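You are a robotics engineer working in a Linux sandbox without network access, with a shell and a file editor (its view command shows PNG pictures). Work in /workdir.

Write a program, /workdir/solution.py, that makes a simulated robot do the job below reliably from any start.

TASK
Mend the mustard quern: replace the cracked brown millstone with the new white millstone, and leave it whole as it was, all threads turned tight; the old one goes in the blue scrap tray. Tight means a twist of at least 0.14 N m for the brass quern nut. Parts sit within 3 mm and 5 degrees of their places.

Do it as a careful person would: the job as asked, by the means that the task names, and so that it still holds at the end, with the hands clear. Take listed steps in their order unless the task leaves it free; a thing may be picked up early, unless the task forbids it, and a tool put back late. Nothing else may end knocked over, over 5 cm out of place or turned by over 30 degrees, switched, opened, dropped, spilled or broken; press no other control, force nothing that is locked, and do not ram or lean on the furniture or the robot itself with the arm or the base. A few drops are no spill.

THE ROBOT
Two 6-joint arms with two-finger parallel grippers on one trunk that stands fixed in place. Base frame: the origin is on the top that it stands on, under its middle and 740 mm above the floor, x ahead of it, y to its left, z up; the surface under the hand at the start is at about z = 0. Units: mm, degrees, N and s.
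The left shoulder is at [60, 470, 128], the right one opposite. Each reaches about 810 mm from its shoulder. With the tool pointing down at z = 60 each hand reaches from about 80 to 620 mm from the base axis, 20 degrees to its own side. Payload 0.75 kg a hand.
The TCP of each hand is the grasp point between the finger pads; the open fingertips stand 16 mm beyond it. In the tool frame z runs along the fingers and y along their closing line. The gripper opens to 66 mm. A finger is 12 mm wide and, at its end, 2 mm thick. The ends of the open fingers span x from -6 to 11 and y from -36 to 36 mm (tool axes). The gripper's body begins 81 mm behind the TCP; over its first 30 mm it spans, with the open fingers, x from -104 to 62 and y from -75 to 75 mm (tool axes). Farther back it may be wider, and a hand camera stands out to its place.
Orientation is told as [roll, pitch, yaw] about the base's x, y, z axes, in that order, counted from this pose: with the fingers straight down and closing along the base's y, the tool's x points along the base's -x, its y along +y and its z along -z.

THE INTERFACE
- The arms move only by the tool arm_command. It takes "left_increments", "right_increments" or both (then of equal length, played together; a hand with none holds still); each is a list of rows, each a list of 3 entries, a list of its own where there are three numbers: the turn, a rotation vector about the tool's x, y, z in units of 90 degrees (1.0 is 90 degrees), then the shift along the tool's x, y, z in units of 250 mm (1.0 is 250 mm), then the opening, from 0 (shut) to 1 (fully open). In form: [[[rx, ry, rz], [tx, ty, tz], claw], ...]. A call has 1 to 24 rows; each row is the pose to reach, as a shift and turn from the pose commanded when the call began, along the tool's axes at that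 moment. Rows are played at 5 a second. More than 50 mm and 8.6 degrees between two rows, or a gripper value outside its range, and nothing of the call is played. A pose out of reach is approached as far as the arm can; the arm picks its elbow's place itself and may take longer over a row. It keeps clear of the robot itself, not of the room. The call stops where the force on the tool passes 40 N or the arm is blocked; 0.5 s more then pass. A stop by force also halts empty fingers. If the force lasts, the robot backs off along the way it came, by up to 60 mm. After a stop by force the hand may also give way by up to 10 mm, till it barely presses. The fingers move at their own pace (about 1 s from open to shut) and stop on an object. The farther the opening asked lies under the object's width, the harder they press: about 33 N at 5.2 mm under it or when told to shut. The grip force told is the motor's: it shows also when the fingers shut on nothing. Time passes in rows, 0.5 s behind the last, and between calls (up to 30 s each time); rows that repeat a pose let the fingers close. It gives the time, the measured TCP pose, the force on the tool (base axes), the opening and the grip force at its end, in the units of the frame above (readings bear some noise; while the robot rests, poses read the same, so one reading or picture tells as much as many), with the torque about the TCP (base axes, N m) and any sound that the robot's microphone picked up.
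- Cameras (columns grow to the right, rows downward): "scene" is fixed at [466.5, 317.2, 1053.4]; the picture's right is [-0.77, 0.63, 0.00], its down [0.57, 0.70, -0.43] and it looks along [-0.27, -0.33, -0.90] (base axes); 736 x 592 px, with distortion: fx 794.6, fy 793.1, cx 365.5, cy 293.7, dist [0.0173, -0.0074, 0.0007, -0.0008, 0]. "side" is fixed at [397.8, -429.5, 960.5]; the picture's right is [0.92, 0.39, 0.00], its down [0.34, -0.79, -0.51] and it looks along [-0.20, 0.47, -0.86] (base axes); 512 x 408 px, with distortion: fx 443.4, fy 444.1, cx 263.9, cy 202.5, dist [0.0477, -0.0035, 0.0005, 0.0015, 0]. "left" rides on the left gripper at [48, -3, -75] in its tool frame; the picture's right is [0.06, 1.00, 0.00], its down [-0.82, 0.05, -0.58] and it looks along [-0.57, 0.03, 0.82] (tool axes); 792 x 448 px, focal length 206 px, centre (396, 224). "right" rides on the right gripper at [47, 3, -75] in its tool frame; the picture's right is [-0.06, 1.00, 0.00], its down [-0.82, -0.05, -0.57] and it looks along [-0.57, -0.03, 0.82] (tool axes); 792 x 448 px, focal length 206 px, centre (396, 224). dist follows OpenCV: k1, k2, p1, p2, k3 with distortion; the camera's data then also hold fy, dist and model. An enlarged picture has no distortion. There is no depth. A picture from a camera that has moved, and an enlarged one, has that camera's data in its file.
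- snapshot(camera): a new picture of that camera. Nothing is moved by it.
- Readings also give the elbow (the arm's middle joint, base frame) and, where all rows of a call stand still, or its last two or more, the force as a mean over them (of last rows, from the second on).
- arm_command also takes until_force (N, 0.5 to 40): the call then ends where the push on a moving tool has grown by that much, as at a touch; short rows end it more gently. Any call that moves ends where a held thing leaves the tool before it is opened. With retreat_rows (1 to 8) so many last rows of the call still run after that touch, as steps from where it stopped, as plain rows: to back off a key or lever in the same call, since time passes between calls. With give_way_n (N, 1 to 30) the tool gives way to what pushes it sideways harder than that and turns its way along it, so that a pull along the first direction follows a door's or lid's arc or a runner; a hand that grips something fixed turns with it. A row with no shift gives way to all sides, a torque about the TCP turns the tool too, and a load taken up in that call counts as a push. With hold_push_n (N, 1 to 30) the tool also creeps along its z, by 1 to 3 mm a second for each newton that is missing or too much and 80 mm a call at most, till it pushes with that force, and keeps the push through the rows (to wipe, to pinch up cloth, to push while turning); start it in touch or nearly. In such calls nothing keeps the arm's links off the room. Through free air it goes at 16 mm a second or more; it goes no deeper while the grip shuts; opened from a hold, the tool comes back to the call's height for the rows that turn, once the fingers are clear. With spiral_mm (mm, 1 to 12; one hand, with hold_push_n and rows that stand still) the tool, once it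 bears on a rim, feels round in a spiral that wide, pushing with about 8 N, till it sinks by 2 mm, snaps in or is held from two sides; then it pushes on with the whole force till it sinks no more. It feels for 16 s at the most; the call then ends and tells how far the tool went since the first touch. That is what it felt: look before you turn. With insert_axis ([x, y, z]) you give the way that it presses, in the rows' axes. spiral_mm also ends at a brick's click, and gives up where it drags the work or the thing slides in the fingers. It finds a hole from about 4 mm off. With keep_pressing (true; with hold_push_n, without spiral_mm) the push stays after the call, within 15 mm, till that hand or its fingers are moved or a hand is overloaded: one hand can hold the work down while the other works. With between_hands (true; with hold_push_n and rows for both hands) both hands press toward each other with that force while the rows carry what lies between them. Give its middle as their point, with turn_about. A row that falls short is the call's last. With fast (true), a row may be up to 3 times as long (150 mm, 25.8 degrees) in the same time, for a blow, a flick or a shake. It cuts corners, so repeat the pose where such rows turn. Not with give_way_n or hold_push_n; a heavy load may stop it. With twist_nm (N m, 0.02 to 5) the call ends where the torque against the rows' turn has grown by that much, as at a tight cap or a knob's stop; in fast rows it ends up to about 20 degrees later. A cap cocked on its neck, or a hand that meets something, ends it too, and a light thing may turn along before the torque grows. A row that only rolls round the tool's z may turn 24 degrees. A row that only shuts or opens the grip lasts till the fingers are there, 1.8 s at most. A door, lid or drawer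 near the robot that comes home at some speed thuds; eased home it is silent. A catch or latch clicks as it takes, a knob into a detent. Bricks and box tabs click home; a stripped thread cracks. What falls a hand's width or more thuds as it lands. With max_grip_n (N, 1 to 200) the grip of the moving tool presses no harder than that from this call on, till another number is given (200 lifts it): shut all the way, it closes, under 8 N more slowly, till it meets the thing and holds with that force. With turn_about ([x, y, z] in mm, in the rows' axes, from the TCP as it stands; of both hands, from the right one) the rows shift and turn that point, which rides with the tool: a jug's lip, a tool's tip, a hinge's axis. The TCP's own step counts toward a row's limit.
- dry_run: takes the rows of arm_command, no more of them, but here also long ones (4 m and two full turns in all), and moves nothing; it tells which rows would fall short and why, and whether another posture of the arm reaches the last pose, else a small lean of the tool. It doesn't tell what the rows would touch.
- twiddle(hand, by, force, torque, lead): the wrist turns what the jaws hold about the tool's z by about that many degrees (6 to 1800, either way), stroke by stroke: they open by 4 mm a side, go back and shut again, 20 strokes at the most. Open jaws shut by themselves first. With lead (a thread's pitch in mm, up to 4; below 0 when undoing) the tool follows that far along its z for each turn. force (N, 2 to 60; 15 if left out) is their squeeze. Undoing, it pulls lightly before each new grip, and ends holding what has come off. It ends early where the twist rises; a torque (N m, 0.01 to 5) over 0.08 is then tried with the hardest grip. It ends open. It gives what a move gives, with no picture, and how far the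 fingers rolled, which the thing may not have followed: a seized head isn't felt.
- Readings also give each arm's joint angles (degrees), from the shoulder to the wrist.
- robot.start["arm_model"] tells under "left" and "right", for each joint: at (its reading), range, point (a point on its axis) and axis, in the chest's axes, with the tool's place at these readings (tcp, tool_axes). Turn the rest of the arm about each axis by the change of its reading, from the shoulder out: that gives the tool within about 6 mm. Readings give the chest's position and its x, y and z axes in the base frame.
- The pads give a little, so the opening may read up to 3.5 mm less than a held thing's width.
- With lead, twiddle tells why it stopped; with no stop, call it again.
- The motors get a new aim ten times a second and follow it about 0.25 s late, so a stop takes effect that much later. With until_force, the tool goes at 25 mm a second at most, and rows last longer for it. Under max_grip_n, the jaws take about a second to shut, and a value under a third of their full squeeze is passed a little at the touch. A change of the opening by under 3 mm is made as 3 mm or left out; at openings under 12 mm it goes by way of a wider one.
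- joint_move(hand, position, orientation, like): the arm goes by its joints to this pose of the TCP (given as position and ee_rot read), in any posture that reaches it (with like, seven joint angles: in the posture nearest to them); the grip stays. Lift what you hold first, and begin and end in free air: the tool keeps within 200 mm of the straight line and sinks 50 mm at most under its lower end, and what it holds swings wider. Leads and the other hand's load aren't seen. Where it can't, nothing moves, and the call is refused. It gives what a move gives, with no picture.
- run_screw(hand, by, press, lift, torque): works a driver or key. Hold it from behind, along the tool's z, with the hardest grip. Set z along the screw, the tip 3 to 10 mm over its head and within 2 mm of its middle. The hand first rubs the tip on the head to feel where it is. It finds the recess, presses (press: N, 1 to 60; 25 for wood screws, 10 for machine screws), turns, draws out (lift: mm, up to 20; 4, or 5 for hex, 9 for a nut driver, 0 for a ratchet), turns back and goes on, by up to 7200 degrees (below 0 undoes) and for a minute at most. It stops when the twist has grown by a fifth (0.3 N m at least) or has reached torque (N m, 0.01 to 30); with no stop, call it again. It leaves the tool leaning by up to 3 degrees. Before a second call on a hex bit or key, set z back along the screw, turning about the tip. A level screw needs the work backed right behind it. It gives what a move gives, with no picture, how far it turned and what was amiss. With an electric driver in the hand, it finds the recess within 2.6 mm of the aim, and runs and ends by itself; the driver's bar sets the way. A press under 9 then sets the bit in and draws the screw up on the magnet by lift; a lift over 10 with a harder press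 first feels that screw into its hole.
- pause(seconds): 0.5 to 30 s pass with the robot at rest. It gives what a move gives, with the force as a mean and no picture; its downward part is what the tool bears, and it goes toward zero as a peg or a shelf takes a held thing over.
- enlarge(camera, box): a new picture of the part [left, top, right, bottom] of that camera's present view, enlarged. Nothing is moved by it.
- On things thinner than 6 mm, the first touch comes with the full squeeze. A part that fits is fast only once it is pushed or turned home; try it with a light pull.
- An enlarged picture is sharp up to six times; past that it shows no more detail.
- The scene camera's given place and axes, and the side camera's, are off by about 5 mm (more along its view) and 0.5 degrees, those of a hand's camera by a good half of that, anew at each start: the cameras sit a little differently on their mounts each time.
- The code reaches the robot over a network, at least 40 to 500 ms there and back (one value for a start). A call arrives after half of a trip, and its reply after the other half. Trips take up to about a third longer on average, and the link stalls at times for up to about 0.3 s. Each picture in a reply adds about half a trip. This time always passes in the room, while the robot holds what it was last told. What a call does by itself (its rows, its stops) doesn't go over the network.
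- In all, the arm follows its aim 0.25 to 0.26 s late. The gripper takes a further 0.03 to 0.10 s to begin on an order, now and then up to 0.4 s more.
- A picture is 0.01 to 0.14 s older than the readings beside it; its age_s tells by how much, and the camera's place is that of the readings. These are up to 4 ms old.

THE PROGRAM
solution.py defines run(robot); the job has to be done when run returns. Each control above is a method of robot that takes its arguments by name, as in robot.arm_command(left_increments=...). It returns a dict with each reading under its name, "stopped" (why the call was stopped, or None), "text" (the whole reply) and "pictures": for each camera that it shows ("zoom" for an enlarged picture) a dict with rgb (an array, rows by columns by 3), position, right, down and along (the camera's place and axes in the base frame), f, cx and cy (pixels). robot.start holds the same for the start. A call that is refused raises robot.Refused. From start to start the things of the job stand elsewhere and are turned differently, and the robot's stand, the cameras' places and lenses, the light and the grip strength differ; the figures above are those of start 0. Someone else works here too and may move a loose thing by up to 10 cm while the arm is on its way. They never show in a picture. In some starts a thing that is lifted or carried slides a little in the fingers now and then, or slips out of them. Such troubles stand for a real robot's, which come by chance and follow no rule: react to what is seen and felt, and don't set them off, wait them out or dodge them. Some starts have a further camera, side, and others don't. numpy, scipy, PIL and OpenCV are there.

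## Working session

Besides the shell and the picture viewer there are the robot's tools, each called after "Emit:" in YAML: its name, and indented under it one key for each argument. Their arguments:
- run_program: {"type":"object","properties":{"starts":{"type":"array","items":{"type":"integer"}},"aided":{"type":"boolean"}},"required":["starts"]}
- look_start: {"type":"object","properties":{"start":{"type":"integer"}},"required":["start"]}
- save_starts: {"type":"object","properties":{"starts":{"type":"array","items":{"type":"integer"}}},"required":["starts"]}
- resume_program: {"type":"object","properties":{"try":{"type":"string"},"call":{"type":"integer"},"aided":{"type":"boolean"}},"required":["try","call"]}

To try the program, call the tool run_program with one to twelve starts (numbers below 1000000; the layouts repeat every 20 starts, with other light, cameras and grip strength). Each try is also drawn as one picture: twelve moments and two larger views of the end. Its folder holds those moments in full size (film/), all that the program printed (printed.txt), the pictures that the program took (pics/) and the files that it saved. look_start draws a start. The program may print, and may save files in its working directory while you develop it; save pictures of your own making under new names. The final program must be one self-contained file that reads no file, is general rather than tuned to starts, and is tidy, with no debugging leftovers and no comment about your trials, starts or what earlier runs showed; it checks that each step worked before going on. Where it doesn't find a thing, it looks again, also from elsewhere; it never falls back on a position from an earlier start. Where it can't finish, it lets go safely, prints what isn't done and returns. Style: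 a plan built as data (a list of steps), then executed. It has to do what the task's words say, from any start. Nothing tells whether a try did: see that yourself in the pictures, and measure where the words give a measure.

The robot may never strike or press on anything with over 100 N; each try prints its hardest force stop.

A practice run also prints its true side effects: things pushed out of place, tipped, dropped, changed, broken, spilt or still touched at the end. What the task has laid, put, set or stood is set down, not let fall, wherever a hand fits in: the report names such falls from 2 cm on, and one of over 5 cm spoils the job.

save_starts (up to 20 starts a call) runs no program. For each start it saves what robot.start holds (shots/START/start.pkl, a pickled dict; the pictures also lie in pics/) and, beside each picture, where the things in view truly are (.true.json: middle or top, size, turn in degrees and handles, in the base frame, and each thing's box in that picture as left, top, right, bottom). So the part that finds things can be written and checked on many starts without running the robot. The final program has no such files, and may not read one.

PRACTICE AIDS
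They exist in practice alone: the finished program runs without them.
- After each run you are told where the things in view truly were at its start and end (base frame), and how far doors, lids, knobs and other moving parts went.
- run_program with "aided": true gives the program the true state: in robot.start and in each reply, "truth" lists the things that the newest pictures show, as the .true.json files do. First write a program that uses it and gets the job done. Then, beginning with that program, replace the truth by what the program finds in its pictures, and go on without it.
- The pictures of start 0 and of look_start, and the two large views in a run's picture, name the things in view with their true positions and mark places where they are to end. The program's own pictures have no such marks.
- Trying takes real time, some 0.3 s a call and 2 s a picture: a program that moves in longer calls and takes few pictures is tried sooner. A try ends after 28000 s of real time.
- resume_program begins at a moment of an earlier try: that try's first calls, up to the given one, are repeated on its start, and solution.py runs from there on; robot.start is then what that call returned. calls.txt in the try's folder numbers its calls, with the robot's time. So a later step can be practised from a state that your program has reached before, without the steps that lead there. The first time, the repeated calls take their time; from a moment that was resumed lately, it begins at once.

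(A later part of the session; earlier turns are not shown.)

```bash
cd /workdir; cat dev/a_geo.py dev/c_shapes.py
```

```text
"""Replace the cracked millstone of the mustard quern.

The scene camera maps the table's grain and finds the things on it. The hand cameras locate
themselves on that map, which calibrates the arms, and measure every part before it is gripped
and again in the fingers. The job itself is the list that make_plan() returns.
"""
from contextlib import suppress
from itertools import accumulate, product

import cv2
import numpy as np
from scipy.optimize import least_squares
from scipy.spatial.transform import Rotation

# ---------------------------------------------------------------- geometry

X, Y, Z = np.eye(3)
DOWN = np.diag([-1.0, 1.0, -1.0])
norm = np.linalg.norm


def turn(vector):
    """Rotation matrix of a rotation vector in degrees."""
    return cv2.Rodrigues(np.radians(np.asarray(vector, float)))[0]


def turn_of(matrix):
    """Rotation vector in degrees of a rotation matrix or a pose."""
    return Rotation.from_matrix(matrix[:3, :3]).as_rotvec(degrees=True)


def pose(place=(0, 0, 0), axes=None):
    result = np.eye(4)
    result[:3, 3] = place
    if axes is not None:
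        result[:3, :3] = axes
    return result


def inverse(frame):
    return pose(-frame[:3, :3].T @ frame[:3, 3], frame[:3, :3].T)


def carry(frame, points):
    """Points given in a frame, in that frame's parent."""
    return np.asarray(points, float) @ frame[:3, :3].T + frame[:3, 3]


def moved(frame, shift=(0, 0, 0), vector=(0, 0, 0)):
    """The frame shifted, and turned about its own origin, both in its parent's axes."""
    return pose(frame[:3, 3] + shift, turn(vector) @ frame[:3, :3])


def gap(start, end):
    """Shift and turn that lead from one frame to another, in their parent's axes."""
    return end[:3, 3] - start[:3, 3], turn_of(end[:3, :3] @ start[:3, :3].T)


def between(start, end, share):
    shift, vector = gap(start, end)
    return moved(start, shift * share, vector * share)


def heading(degrees):
    return np.array([np.cos(np.radians(degrees)), np.sin(np.radians(degrees)), 0.0])


def bearing(vector):
    return float(np.degrees(np.arctan2(vector[1], vector[0])))


def wrap(degrees, period=360.0):
    return (degrees + period / 2) % period - period / 2


def tilt_of(frame):
    return float(np.degrees(np.arccos(np.clip(frame[2, 2], -1, 1))))


def upright(place, yaw=0.0):
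    return pose(place, turn(Z * yaw))


def pointing_down(place, yaw=0.0):
    return pose(place, turn(Z * yaw) @ DOWN)


def blur(image, sigma):
    return cv2.GaussianBlur(np.asarray(image, np.float32), (0, 0), sigma)


def disc(radius):
    size = 2 * int(round(radius)) + 1
    return cv2.getStructuringElement(cv2.MORPH_ELLIPSE, (size, size))


def sample(image, pixels):
    """Bilinear samples of an image; zero outside it."""
    pixels = np.asarray(pixels, np.float32)
    grid = pixels if pixels.ndim == 3 else pixels[None]
    values = cv2.remap(image, grid[..., 0], grid[..., 1], cv2.INTER_LINEAR)
    return values if pixels.ndim == 3 else values[0]


class View:
    """A picture with its camera; frame is the camera's pose (right, down, along)."""

    def __init__(self, picture):
        self.rgb = np.asarray(picture["rgb"], np.float32)
        axes = np.array([picture["right"], picture["down"], picture["along"]], float).T
        self.frame = pose(picture["position"], Rotation.from_matrix(axes).as_matrix())
        self.focal = np.array([picture["f"], picture.get("fy", picture["f"])], float)
        self.centre = np.array([picture["cx"], picture["cy"]], float) - 0.5
        self.dist = np.array(picture.get("dist", np.zeros(5)), float)
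        self.size = np.array(self.rgb.shape[1::-1])
        self.clear = np.ones(self.rgb.shape[:2], np.float32)

    @property
    def place(self):
        return self.frame[:3, 3]

    def project(self, points, frame=None):
        local = carry(inverse(self.frame if frame is None else frame), points)
        depth = np.maximum(local[..., 2], 1e-3)
        x, y = np.clip(local[..., 0] / depth, -20, 20), np.clip(local[..., 1] / depth, -20, 20)
        if self.dist.any():
            k1, k2, p1, p2, k3 = self.dist
            r = np.minimum(x * x + y * y, 1.5)
            gain = 1 + r * (k1 + r * (k2 + r * k3))
            x, y = (x * gain + 2 * p1 * x * y + p2 * (r + 2 * x * x),
                    y * gain + 2 * p2 * x * y + p1 * (r + 2 * y * y))
        return np.stack([x, y], -1) * self.focal + self.centre

    def inside(self, pixels, margin=0):
        return np.all((pixels >= margin) & (pixels <= self.size - 1 - margin), axis=-1)

    def hide(self, points):
        """Mark what lies behind a convex body as not seen."""
        cv2.fillConvexPoly(self.clear, cv2.convexHull(self.project(points).astype(np.int32)), 0)

    def scale_at(self, point):
        """Pixels to the millimetre at a point."""
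        return self.focal[0] / max(float((point - self.place) @ self.frame[:3, 2]), 1.0)


# ---------------------------------------------------------------- shapes and their outlines

def unit(vectors):
    return vectors / np.maximum(norm(vectors, axis=-1, keepdims=True), 1e-9)


def circle(radius, height, middle=(0.0, 0.0), spacing=2.5):
    """Points and tangents of a level circle."""
    angles = np.linspace(0, 2 * np.pi, max(12, int(2 * np.pi * radius / spacing)), endpoint=False)
    out = np.stack([np.cos(angles), np.sin(angles), 0 * angles], 1)
    return out * radius + [*middle, height], np.cross(Z, out)


def line(start, end, spacing=2.5):
    start, end = np.asarray(start, float), np.asarray(end, float)
    count = max(2, int(norm(end - start) / spacing))
    shares = (np.arange(count)[:, None] + 0.5) / count
    return start + shares * (end - start), np.tile(unit(end - start), (count, 1))


def rod_flanks(start, end, radius, eye, spacing=2.5):
    """The two outlines of a round rod as seen from the eye."""
    start, end = np.asarray(start, float), np.asarray(end, float)
    axis = unit(end - start)
    toward = eye - start - axis * ((eye - start) @ axis)
    if norm(toward) < 1.5 * radius:
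        return []
    share = radius / norm(toward)
    front, side = unit(toward) * share, np.cross(axis, unit(toward)) * np.sqrt(1 - share ** 2)
    return [line(start + radius * (front + s * side), end + radius * (front + s * side), spacing) for s in (-1, 1)]


class Turned:
    """A solid of revolution about z, standing on z = 0.

    section: its outline as (radius, height); rims: the circles that show as edges;
    walls: (radius, from, to) of the cylinders whose flanks show.
    """

    CELL = 0.25

    def __init__(self, section, rims, walls, spacing=2.5):
        self.section = np.array(section, float)
        self.rims, self.walls, self.spacing = rims, walls, spacing
        self.radius, self.height = self.section.max(0)
        grid = np.zeros((np.array([self.height, self.radius]) / self.CELL).astype(int) + 9, np.uint8)
        cv2.fillPoly(grid, [np.round(self.section / self.CELL + [0, 4]).astype(np.int32)], 1)
        self.solid = cv2.erode(grid, disc(2)) > 0

    def contains(self, points):
        column = np.minimum(norm(points[..., :2], axis=-1) / self.CELL + 0.5, self.solid.shape[1] - 1)
        row = np.clip(points[..., 2] / self.CELL + 4.5, 0, self.solid.shape[0] - 1)
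        return self.solid[row.astype(int), column.astype(int)]

    def outlines(self, eye):
        curves = [circle(radius, height, spacing=self.spacing) for radius, height in self.rims]
        for radius, low, high in self.walls:
            curves += rod_flanks(Z * low, Z * high, radius, eye, self.spacing)
        return curves


class Stone(Turned):
    """A millstone: a disc with a black hub and six feed holes."""

    def __init__(self):
        super().__init__([(5, 0), (50, 0), (50, 26), (14, 26), (14, 42), (5, 42)],
                         [(50, 0), (50, 26), (14, 26), (14, 42), (5, 42)], [(50, 0, 26), (14, 26, 42)])

    def outlines(self, eye):
        return super().outlines(eye) + [circle(4, 26, 21 * heading(a)[:2]) for a in range(0, 360, 60)]


class Wheel(Turned):
    """The hand wheel: hub, rim, three spokes and a knob that lies on +x."""

    RIM, TUBE, LEVEL, KNOB, TOP = 50.5, 4.0, 29.5, 6.5, 64.0

    def __init__(self):
        super().__init__([(4.5, 0), (14, 0), (14, 36), (4.5, 36)], [(14, 36), (4.5, 36)], [(14, 0, 36)])
        self.radius, self.height = self.RIM + self.KNOB, self.TOP

    def contains(self, points):
        rim = np.hypot(norm(points[..., :2], axis=-1) - self.RIM, points[..., 2] - self.LEVEL) < self.TUBE - 0.5
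        knob = ((np.hypot(points[..., 0] - self.RIM, points[..., 1]) < self.KNOB - 0.5)
                & (points[..., 2] > self.LEVEL) & (points[..., 2] < self.TOP - 0.5))
        return super().contains(points) | rim | knob

    def outlines(self, eye):
        middles, along = circle(self.RIM, self.LEVEL)
        across = unit(np.cross(along, eye - middles))
        curves = [(middles + s * self.TUBE * across, along) for s in (-1, 1)]
        for angle in (0, 120, 240):
            curves += rod_flanks(heading(angle) * 16 + Z * self.LEVEL, heading(angle) * 46 + Z * self.LEVEL, 2.5, eye)
        curves += rod_flanks([self.RIM, 0, 37], [self.RIM, 0, self.TOP - 2], self.KNOB, eye)
        return curves + super().outlines(eye)


class Tray:
    """The scrap tray, longer along x than along y."""

    HALF, OBLONG, FLOOR, WALL = 70.0, 10.0, 4.0, 3.0
    radius, height = 104.0, 30.0

    def contains(self, points):
        out = np.maximum(np.abs(points[..., 0]) - self.OBLONG, np.abs(points[..., 1]))
        return (out < self.HALF - 0.5) & (points[..., 2] < np.where(out > self.HALF - self.WALL, self.height - 1, 0))

    def outlines(self, eye):
        curves = []
        for half, height in ((self.HALF, self.height), (self.HALF - self.WALL, self.height), (self.HALF, 0)):
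            long, side = half + self.OBLONG, self.HALF - 14
            for s in (-1, 1):
                curves.append(line([-side - self.OBLONG, s * half, height], [side + self.OBLONG, s * half, height], 4))
                curves.append(line([s * long, -side, height], [s * long, side, height], 4))
        return curves


class Leaflet:
    """The instruction card, which stands like a roof with its front toward +x."""

    DEPTH, HALF, HEIGHT = 96.0, 210.0, 265.0

    @classmethod
    def on_front(cls, across, up):
        return np.stack([cls.DEPTH * (1 - up), cls.HALF * across, cls.HEIGHT * up], -1)

    @classmethod
    def distance(cls, points):
        slope = np.abs(points[..., 0]) * cls.HEIGHT + (points[..., 2] - cls.HEIGHT) * cls.DEPTH
        return np.max([slope / np.hypot(cls.DEPTH, cls.HEIGHT), np.abs(points[..., 1]) - cls.HALF,
                       points[..., 2] - cls.HEIGHT], axis=0)


class Fingers:
    """The two fingers at one opening, in the tool's frame."""

    def __init__(self, opening):
        self.half = opening / 2

    def contains(self, points):
        return np.zeros(points.shape[:-1], bool)

    def corners(self, side):
        """One finger's outline as the hand camera sees it, from the root of its pad round the tip."""
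        corners = np.array([[-12.7, 0, -50], [-1.2, 0, 15.5], [8.8, 0, 15.5], [8.8, 2, 15.5], [19.3, 18.4, -30]])
        return (corners + Y * self.half) * [1, side, 1]

    def outlines(self, eye):
        return [line(corners[i], corners[i + 1], spacing) for corners in (self.corners(-1), self.corners(1))
                for i, spacing in ((0, 2.0), (1, 0.7), (3, 2.0))]

    def free_sight(self, view, tool):
        """The pixels of a hand camera's picture that the gripper does not cover."""
        clear = np.ones(view.rgb.shape[:2], np.uint8)
        for side in (-1, 1):
            root = np.array([[24, 24, -34], [28, 50, -46], [28, 150, -60], [-100, 150, -80], [-40, 0, -80]])
            corners = np.vstack([self.corners(side), (root + Y * self.half) * [1, side, 1]])
            cv2.fillPoly(clear, [view.project(carry(tool, corners)).astype(np.int32)], 0)
        return cv2.erode(clear, disc(2 + view.focal[0] / 200)).astype(np.float32)


STONE, WHEEL, TRAY = Stone(), Wheel(), Tray()
COVER = Turned([(51, 0), (54.5, 0), (54.5, 45), (21, 45), (21, 60.5), (35.3, 75.8), (32.2, 75.8), (17.8, 60.8),
                (17.8, 42), (51, 42)],
               [(54.5, 0), (54.5, 45), (21, 45), (35.3, 75.8), (32.2, 75.6), (17.8, 60.8)], [(54.5, 0, 45)])
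NUT = Turned([(4, 0), (13.5, 0), (13.5, 14), (4, 14)], [(13.2, 0.2), (13.6, 13.7), (4.2, 13.7)], [(13.4, 0, 14)], 1.0)
BASE = Turned([(0, 0), (80, 0), (80, 6), (68, 6), (66, 35), (50, 35), (50, 48), (4, 48), (4, 136), (0, 136)],
              [(80, 6), (66, 35), (50, 48), (3.5, 136)], [(4, 48, 134)], 2.0)


def hidden(points, eye, shape, frame):
    """Which points the shape at that frame hides from the eye."""
    back = inverse(frame)
    points, eye = carry(back, points), carry(back, eye)
    steps = np.concatenate([np.arange(1.0, 12, 1.0), np.arange(12, 170, 2.0)])
    return shape.contains(points[:, None] + unit(eye - points)[:, None] * steps[:, None]).any(1)


class EdgeProbe:
    """The edge strength of one picture along the normals of a shape's outlines."""

    STEP = 0.5

    def __init__(self, view, shape, frame, others, reach):
        curves = shape.outlines(carry(inverse(frame), view.place))
        points = carry(frame, np.vstack([c[0] for c in curves]))
        tangents = np.vstack([c[1] for c in curves]) @ frame[:3, :3].T
        pixels = view.project(points)
        keep = view.inside(pixels, 4) & (sample(view.clear, pixels) > 0.99)
        for other, where in [(shape, frame), *others]:
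            keep[keep] = ~hidden(points[keep], view.place, other, where)
        self.count = int(keep.sum())
        if not self.count:
            return
        points, pixels = points[keep], pixels[keep]
        self.group = np.concatenate([np.full(len(c[0]), i) for i, c in enumerate(curves)])[keep]  # DEV
        self.points, self.pixels = points, pixels  # DEV
        along = unit(view.project(points + 0.1 * tangents[keep]) - pixels)
        normals = np.stack([-along[:, 1], along[:, 0]], 1)
        self.normals = normals  # DEV
        slopes = np.stack([((view.project(points + 0.1 * axis) - pixels) * normals).sum(1) * 10
                           for axis in (X, Y, Z)], 1)
        self.jacobian = np.hstack([slopes, np.radians(np.cross(points - frame[:3, 3], slopes))])
        self.scale = view.scale_at(points.mean(0))
        span = int((reach * self.scale + 3) / self.STEP)
        self.offsets = np.arange(-span, span + 1) * self.STEP
        spots = pixels[:, None] + normals[:, None] * self.offsets[:, None]
        soft = blur(np.sqrt(view.rgb + 12), 0.8)
        rise = sum(sample(soft, spots + (normals + s * along)[:, None]) - sample(soft, spots - (normals - s * along)[:, None])
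                   for s in (-1.5, 0, 1.5)) / 3
        strength = np.sqrt((rise ** 2).sum(-1) + 2 * ((rise - rise.mean(-1, keepdims=True)) ** 2).sum(-1))
        strength *= view.inside(spots, 3) & (sample(view.clear, spots) > 0.99)
        before, at, after = strength[:, :-2], strength[:, 1:-1], strength[:, 2:]
        self.peaks = self.offsets[1:-1] + self.STEP * peak_offset(before, at, after)
        self.worth = np.where((at > before) & (at >= after) & (at > 0.35), at / (at + 1.5), 0.0)

    def support(self, changes, width):
        """How much edge lies under the outlines for each of several small changes of the pose."""
        table = cv2.dilate(self.worth.astype(np.float32), np.ones((1, 2 * int(width * self.scale) + 1)))
        table = cv2.GaussianBlur(table, (0, 1), max(1.0, width * self.scale))
        columns = np.round((changes @ self.jacobian.T - self.offsets[1]) / self.STEP).astype(int)
        return table[np.arange(self.count), np.clip(columns, 0, table.shape[1] - 1)].sum(1)

    def pulls(self, change, width):
        """For each outline point: the offset of the edge it belongs to, and a weight."""
        sigma = max(width * self.scale, 0.8)
        expected = self.jacobian @ change
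        weights = self.worth ** 2 * np.exp(-0.5 * ((self.peaks - expected[:, None]) / sigma) ** 2)
        best = weights.argmax(1)
        rows = np.arange(self.count)
        near = (np.abs(self.peaks[rows, best] - expected) < 1.5 * sigma) & (self.worth[rows, best] > 0)
        return self.peaks[rows, best], weights[rows, best] / (0.3 + (0.25 * self.scale) ** 2), near


def fit_outline(shape, frame, views, freedom, others=(), reach=4.0):
    """Move a shape till its outlines lie on the pictures' edges.

    freedom: how far each of x, y, z and the turns about them may be off (mm, degrees).
    Returns the frame and the share of its visible outline that lies on an edge.
    """
    freedom, start, share = np.maximum(np.array(freedom, float), 1e-3), frame, 0.0
    for attempt, widths in enumerate(((1.2, 0.9, 0.7), (0.9, 0.7, 0.5, 0.5), (0.5, 0.4, 0.4))):
        probes = [EdgeProbe(view, shape, frame, others, reach + 2 if attempt == 0 else 2.5) for view in views]
        probes = [probe for probe in probes if probe.count >= 15]
        if not probes:
            return start, 0.0
        so_far, change = np.concatenate(gap(start, frame)), np.zeros(6)
        if attempt == 0:
            trials = np.random.default_rng(0).uniform(-1, 1, (3000, 6)) * np.minimum(freedom, reach)
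            trials[0] = 0
            change = trials[np.argmax(sum(probe.support(trials, 0.8) for probe in probes))]
        for width in np.repeat(widths, 3):
            normal, right, hits = np.diag(freedom ** -2), -so_far / freedom ** 2, []
            for probe in probes:
                offsets, weights, near = probe.pulls(change, width)
                normal = normal + probe.jacobian.T @ (probe.jacobian * weights[:, None])
                right = right + probe.jacobian.T @ (offsets * weights)
                hits.append(near)
            change = np.linalg.solve(normal, right)
        frame, share = moved(frame, change[:3], change[3:]), float(np.concatenate(hits).mean())
    return frame, share
```

```bash
cd /workdir; cat dev/f_find.py dev/g_room.py
```

```text
# ---------------------------------------------------------------- finding things by colour

def above(values, limit, softness=0.08):
    return np.clip((values - limit) / (2 * softness) + 0.5, 0, 1)


def colour_maps(view):
    """How much each pixel looks like each colour, judged against the table's own."""
    if not hasattr(view, "maps"):
        colour, rgb = table_colour(view), blur(view.rgb, 0.7)
        warm, cool = np.moveaxis(tint(rgb) - tint(colour), -1, 0)
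        light = np.log((rgb[..., 1] + 6) / (colour[1] + 6))
        grey = above(warm, 0.09, 0.04) * above(-warm, -0.42) * above(cool, 0.02, 0.04) * above(-cool, -0.4)
        yellow = above(warm, 0.14) * above(-cool, 0.28)
        view.maps = {
            "table": table_mask(view, colour),
            "red": above(warm, 0.72, 0.12) * above(cool, -0.32),
            "yellow": yellow,
            "brass": np.maximum(yellow, above(warm, 0.1, 0.04) * above(light, 0.25, 0.1)),
            "brown": above(warm, 0.3) * above(-warm, -0.75) * above(cool, -0.36) * above(-cool, -0.08),
            "wood": above(warm, 0.14, 0.04) * above(-warm, -0.68) * above(cool, -0.44) * above(-cool, -0.12),
            "white": grey * above(light, 0.12, 0.12),
            "black": grey * above(-light, 0.45, 0.15),
            "blue": above(cool - warm, 0.45, 0.12) * above(cool, 0.3),
        }
        view.maps = {name: np.asarray(values, np.float32) for name, values in view.maps.items()}
    return view.maps


def plan_view(view, image, height, low, high, cell):
    """An image of the view resampled on a level grid; also the grid's points and what of it is seen."""
    x, y = np.meshgrid(np.arange(low[0], high[0], cell), np.arange(low[1], high[1], cell), indexing="ij")
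    points = np.stack([x, y, np.full_like(x, height)], -1).astype(float)
    pixels = view.project(points)
    seen = (sample(view.clear, pixels) > 0.99).astype(np.float32)
    return sample(image, pixels) * seen, points, seen


def share_of(view, colour, place, radius):
    """How much of what is seen of a level disc has a colour; 1 if hardly any of it is seen."""
    values, points, seen = plan_view(view, colour_maps(view)[colour], place[2], place - radius, place + radius, 2.0)
    within = norm(points - place, axis=-1) < radius
    return (values[within].sum() + 20) / (seen[within].sum() + 20)


def tray_misfit(view, frame):
    """How much of a picture contradicts a tray at a frame, in parts of its area: table within it, or blue beside it."""
    def area(margin):
        image = np.zeros_like(view.clear)
        corners = level_grid((-1, -1), (2, 2), 2) * (Tray.HALF + margin + Tray.OBLONG * X)
        pixels = view.project(carry(frame, np.vstack([corners, corners + Tray.height * Z])))
        return cv2.fillConvexPoly(image, cv2.convexHull(np.clip(pixels, -4000, 4000).astype(np.int32)), 1)

    maps, within = colour_maps(view), area(-6)
    wrong = maps["table"] * within + maps["blue"] * (area(40) - area(4))
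    return (wrong * view.clear).sum() / (1 + (within * (view.clear + 0.2)).sum())


def level_grid(low, high, cell):
    """Points on the table between two corners."""
    return np.mgrid[low[0]:high[0]:cell, low[1]:high[1]:cell, 0:1].reshape(3, -1).T


def ring(inner, outer, height, oblong=None):
    """Points spread over a level ring or, given by how much it is longer along x, over an oblong band."""
    steps = np.arange(48)
    out = np.stack([heading(137.5 * step) for step in steps])
    radii = inner + (outer - inner) * (steps[:, None] * 0.414 % 1)
    if oblong is not None:
        return out / np.abs(out).max(1, keepdims=True) * (radii + oblong * X) + height * Z
    return out * radii + height * Z


def find_pattern(view, pattern, stances, low, high):
    """The frame between two corners at which a pattern of colours fits best, and its fit (up to 1).

    pattern: (colour, points on the thing, weight); stances: the frames in which the thing may rest at x = y = 0.
    """
    maps = colour_maps(view)

    def fit(places, stance, count):
        total = 0.0
        for colour, points, weight in pattern:
            pixels = view.project(places[:, None] + carry(stance, points[:count]))
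            seen = sample(view.clear, pixels)
            enough = count * (0.6 if weight > 0 else 0.3)
            total += weight * (sample(maps[colour], pixels) * seen).sum(1) / np.maximum(seen.sum(1), enough)
        return total

    coarse, fine, found = level_grid(low, high, 5.0), level_grid((-3, -3), (3.1, 3.1), 1.5), []
    for stance in stances:
        places = (coarse[np.argsort(fit(coarse, stance, 16))[-40:], None] + fine).reshape(-1, 3)
        scores = fit(places, stance, 48)
        peak = (scores > scores.max() - 0.02) & (norm(places - places[scores.argmax()], axis=1) < 12)
        found.append((moved(stance, places[peak].mean(0)), float(scores.max())))
    return max(found, key=lambda entry: entry[1])


def find_leaflet(view, low, high):
    """The likeliest frame of a leaflet that stands between two corners and faces the robot, and its fit."""
    maps = colour_maps(view)
    table = blur(maps["table"], 2)
    paper = blur(cv2.dilate(maps["white"] * (1 - maps["table"]), disc(2)), 2)
    face = Leaflet.on_front(*(values.ravel() for values in np.meshgrid(np.linspace(-0.9, 0.9, 5), [0.1, 0.4, 0.8])))
    across = np.concatenate([np.linspace(-0.9, 0.9, 12), np.repeat([-1, 1], 6)])
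    up = np.concatenate([np.zeros(12), np.tile(np.linspace(0.08, 0.8, 6), 2)])
    within = Leaflet.on_front(across * 0.96, np.maximum(up, 0.04))
    beyond = Leaflet.on_front(across * 1.05, up) + np.outer(up == 0, 11 * X)

    def fit(places, yaw):
        def at(image, points):
            return sample(image, view.project(places[:, None] + points @ turn(Z * yaw).T))
        return (at(paper, within) * at(table, beyond)).mean(1) + (0.2 * at(paper, face) - at(table, face)).mean(1)

    def best_of(places, yaws):
        found = []
        for yaw in yaws:
            chosen = places[unit(places) @ heading(yaw) < -0.5]
            if len(chosen):
                scores = fit(chosen, yaw)
                found.append((scores.max(), chosen[scores.argmax()], yaw))
        return max(found, key=lambda entry: entry[0])

    _, place, yaw = best_of(level_grid(low, high, 14.0), np.arange(0, 360, 5))
    score, place, yaw = best_of(level_grid(place - 24, place + 24, 4.0), yaw + np.arange(-6, 7, 1.5))
    log('leaflet', place, yaw, score)  # DEV
    return upright(place, yaw), score


def colour_round(views, frame, colour, offsets, usual):
    """For each degree that some points are turned about a frame's axis: how much more than usual they show a colour."""
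    points = carry(frame, np.stack([offsets @ turn(Z * angle).T for angle in range(360)]))
    total = 0.0
    for view in views:
        pixels = view.project(points)
        total += ((sample(colour_maps(view)[colour], pixels) - usual) * sample(view.clear, pixels)).mean(1)
    return total


def spoke_turn(views, frame):
    """By how much a wheel's spokes are turned from those of a frame."""
    red = colour_round(views, frame, "red", np.arange(22.0, 44.0, 2)[:, None] * X + WHEEL.LEVEL * Z, 0.2)
    return wrap(np.argmax(sum(np.roll(red, shift) for shift in range(-3, 4)).reshape(3, 120).sum(0)), 120)


def knob_signs(views, frame):
    """For each spoke of a wheel, how much speaks for the wooden knob standing at its end, or against it."""
    return colour_round(views, frame, "wood", WHEEL.RIM * X + np.arange(40.0, 62.0, 3)[:, None] * Z, 0.9)[::120]


def hole_turn(views, frame):
    """By how much a stone's six feed holes are turned from those of a frame."""
    angles, dark = np.arange(0.0, 360.0, 2.0), 0.0
    for view in views:
        pixels = view.project(carry(frame, [21 * heading(angle) + 26 * Z for angle in angles]))
        light = sample(blur(view.rgb[..., 1], 1.0), pixels)
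        dark += (np.median(light) - light) * sample(view.clear, pixels)
    return float(np.degrees(np.angle(dark @ np.exp(6j * np.radians(angles)))) / 6)


def measure(shape, frame, views, freedom, others=(), reach=4.0):
    """Like fit_outline, but a wheel or a stone may be turned about its axis by any angle."""
    frame, share = fit_outline(shape, frame, views, freedom, others, reach)
    if shape in (WHEEL, STONE):
        frame = frame @ upright((0, 0, 0), (spoke_turn if shape is WHEEL else hole_turn)(views, frame))
        frame, share = fit_outline(shape, frame, views, np.minimum(freedom, 2), others, 1.0)
    return frame, share


WHEEL_PATTERN = [("red", ring(48, 53, 30), 0.8), ("red", ring(7, 12, 36), 0.2),
                 ("red", ring(59, 64, 30), -0.6), ("red", ring(36, 42, 30), -0.4)]
NUT_PATTERN = [("brass", ring(6, 12, 14), 0.7), ("table", ring(24, 32, 4), 0.3),
               ("brass", ring(19, 30, 14), -0.6), ("brass", ring(0, 2, 14), -0.1)]
COVER_PATTERN = [("yellow", ring(38, 51, 45), 0.6), ("yellow", ring(20, 34, 70), 0.4), ("yellow", ring(60, 68, 30), -0.7)]
WHITE_PATTERN = [("white", ring(30, 47, 26), 0.85), ("black", ring(0, 11, 40), 0.15), ("white", ring(56, 68, 26), -0.9)]
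BROWN_PATTERN = [("brown", ring(30, 47, 26), 0.85), ("black", ring(0, 11, 40), 0.15), ("brown", ring(54, 62, 26), -0.3)]
TRAY_PATTERN = [("blue", ring(0, 50, 15, Tray.OBLONG), 0.4), ("blue", ring(54, 68, 30, Tray.OBLONG), 0.6),
                ("blue", ring(74, 86, 24, Tray.OBLONG), -0.9)]
TIPPED = [pose(8 * Z, turn(35 * heading(angle))) for angle in range(0, 360, 15)]
ON_RIM = [pose(13.5 * Z, turn(90 * heading(angle))) @ pose(-7 * Z) for angle in range(0, 180, 12)]


# ---------------------------------------------------------------- keeping clear

def block(x, y, z):
    """Points that fill a box."""
    return np.stack(np.meshgrid(*(np.linspace(a, b, int((b - a) / 22) + 2) for a, b in (x, y, z))), -1).reshape(-1, 3)


FINGERTIPS = block((-2, 9), (-15, 15), (15, 16))
HAND = np.vstack([block((-6, 11), (-25, 25), (0, 16)), block((-12, 20), (-42, 42), (-30, -12)),
                  block((-20, 30), (-68, 68), (-66, -46)), block((-25, 32), (-75, 75), (-111, -81)),
                  block((30, 64), (-14, 14), (-111, -64)), block((-122, 0), (-32, 32), (-160, -81))])


class Room:
    """What the hands have to keep clear of. A post is an upright cylinder: x, y, radius, top."""

    MARGIN, FOREARM = 18.0, 45.0
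    SWERVES = [(0, 0, 0), (0, 0, 40), (60, 0, 0), (0, 60, 0), (0, -60, 0), (-60, 0, 0), (120, 0, 30), (0, 120, 30),
               (0, -120, 30)]

    def __init__(self, arms):
        self.leaflets = []
        self.robot_posts = [(0, 0, 34, 2000), (0, 0, 62, 70)]
        for arm in arms:
            self.robot_posts += [(*arm.chain.shoulder[:2], 105, 110), (*arm.chain.shoulder[:2], 70, 260)]

    def distance(self, arm, points, posts):
        """How far each point lies from the nearest post or leaflet."""
        posts = np.vstack([self.robot_posts + np.array([*arm.calibration.state[12:14], 0, 0]), *posts])
        out = norm(points[:, None, :2] - posts[:, :2], axis=-1) - posts[:, 2]
        up = points[:, None, 2] - posts[:, 3]
        distances = np.where((out > 0) & (up > 0), np.hypot(out, up), np.maximum(out, up)).min(1)
        for frame in self.leaflets:
            distances = np.minimum(distances, Leaflet.distance(carry(inverse(frame), points)) - 10)
        return distances

    def clearance(self, arm, angles, posts, travelling=False):
        """The least room round the hand and forearm; when travelling also round its load and over the table."""
        points = HAND
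        if travelling and arm.part:
            points = np.vstack([HAND, carry(arm.in_hand, arm.part.hull)])
        points = carry(arm.calibration.tool(angles, arm.load), points)
        joints = arm.chain.solve(angles)[1] + arm.calibration.state[12:15]
        forearm = np.linspace(joints[2], joints[4], 8)
        room = min(self.distance(arm, points, posts).min(), self.distance(arm, forearm, posts).min() - self.FOREARM)
        return min(room, points[:, 2].min()) if travelling else room

    def ease(self, arm, goal, rise, load, posts):
        """How well a hand can work at a pose and rise from it with a load; None if it cannot."""
        worst, strain = 45.0, 0.0
        for frame in (moved(goal, rise * Z), goal):
            angles = arm.posture(frame)
            burden = np.inf if angles is None else arm.chain.burden(angles, load)
            if burden > 1 or abs(angles[5]) > 160:
                return None
            worst = min(worst, self.clearance(arm, angles, posts))
            strain = max(strain, 0.1 * abs(angles[5]) + 0.7 * max(0, 48 - angles[2]) + 0.5 * max(0, 30 - angles[4])
                         + 200 * max(0, burden - 0.88))
        return worst - strain - 0.5 * (180 - tilt_of(goal)) if worst > 6 else None

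    def across(self, arm, start, end, posts, need, swerve=(0, 0, 0)):
        """The line of joint readings between two postures, bowed by a swerve; None if it lacks the room needed."""
        shares = np.linspace(0, 1, 25)[:, None]
        bulge = np.linalg.lstsq(arm.chain.jacobian((start + end) / 2)[1], [*swerve, 0, 0, 0], rcond=1e-3)[0]
        line = start + shares * (end - start) + 4 * shares * (1 - shares) * bulge
        free = all((not any(swerve) or arm.chain.allows(line[k]) and arm.chain.burden(line[k], arm.load) < 1)
                   and self.clearance(arm, line[k], posts, True) >= need
                   for k in sorted(range(1, 24), key=lambda k: k % 4))
        return list(line) if free else None

    def detour(self, arm, start, end, posts, need):
        """Three lines that lead from one posture to another by way of scattered ones; None if there are none."""
        chance = np.random.default_rng(0)
        changes = chance.normal(size=(300, 6)) * [16, 16, 20, 0, 0, 45]
        changes[:, 4] = -changes[:, 1] - changes[:, 2]
        stops = [angles for angles in start + chance.random((300, 1)) * (end - start) + changes
                 if arm.chain.allows(angles) and arm.chain.burden(angles, arm.load) < 0.95
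                 and self.clearance(arm, angles, posts, True) > need + 8]
        outs = [line for line in (self.across(arm, start, angles, posts, need) for angles in stops) if line]
        backs = [line for line in (self.across(arm, angles, end, posts, need) for angles in stops) if line]
        ways = sorted(product(outs, backs), key=lambda way: norm(np.diff([start, way[0][-1], way[1][0], end], axis=0), axis=1).sum())
        for out, back in ways[:300]:
            line = self.across(arm, out[-1], back[0], posts, need)
            if line:
                return [out, line, back]
        return None

    def route(self, arm, goal, posts):
        """Lines of joint readings that lead to the goal: up, across or by a detour, and down."""
        last = arm.posture(goal)
        if last is None:
            raise Trouble(f"the {arm.side} arm cannot reach {np.round(goal[:3, 3])}")
        up, down = columns = [arm.straight(frame, moved(frame, 210 * Z), angles)[0]
                              for frame, angles in ((arm.tool, arm.angles), (goal, last))]
        rooms = [[self.clearance(arm, angles, posts, True) for angles in column] for column in columns]
        need = min(self.MARGIN, max(rooms[0]) - 3, max(rooms[1]) - 3)
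        levels = [[i for i, room in enumerate(column) if room >= need] for column in rooms]
        choices = sorted((i + j + 0.03 * abs(i - j) + 0.1 * norm(swerve), i, j, swerve)
                         for i in levels[0] for j in levels[1] for swerve in self.SWERVES)
        for _, i, j, swerve in choices[:400]:
            line = self.across(arm, up[i], down[j], posts, need - 3, swerve)
            if line:
                log('  route', i, j, swerve, need)  # DEV
                return [up[:i + 1], line, down[j::-1]]
        i, j = (column[:4][-1] for column in levels)
        for room in (need - 3, need - 10):
            lines = self.detour(arm, up[i], down[j], posts, room)
            if lines:
                log('  route DETOUR', room)  # DEV
                return [up[:i + 1], *lines, down[j::-1]]
        raise Trouble(f"the {arm.side} arm has no free way to {np.round(goal[:3, 3])}")
```

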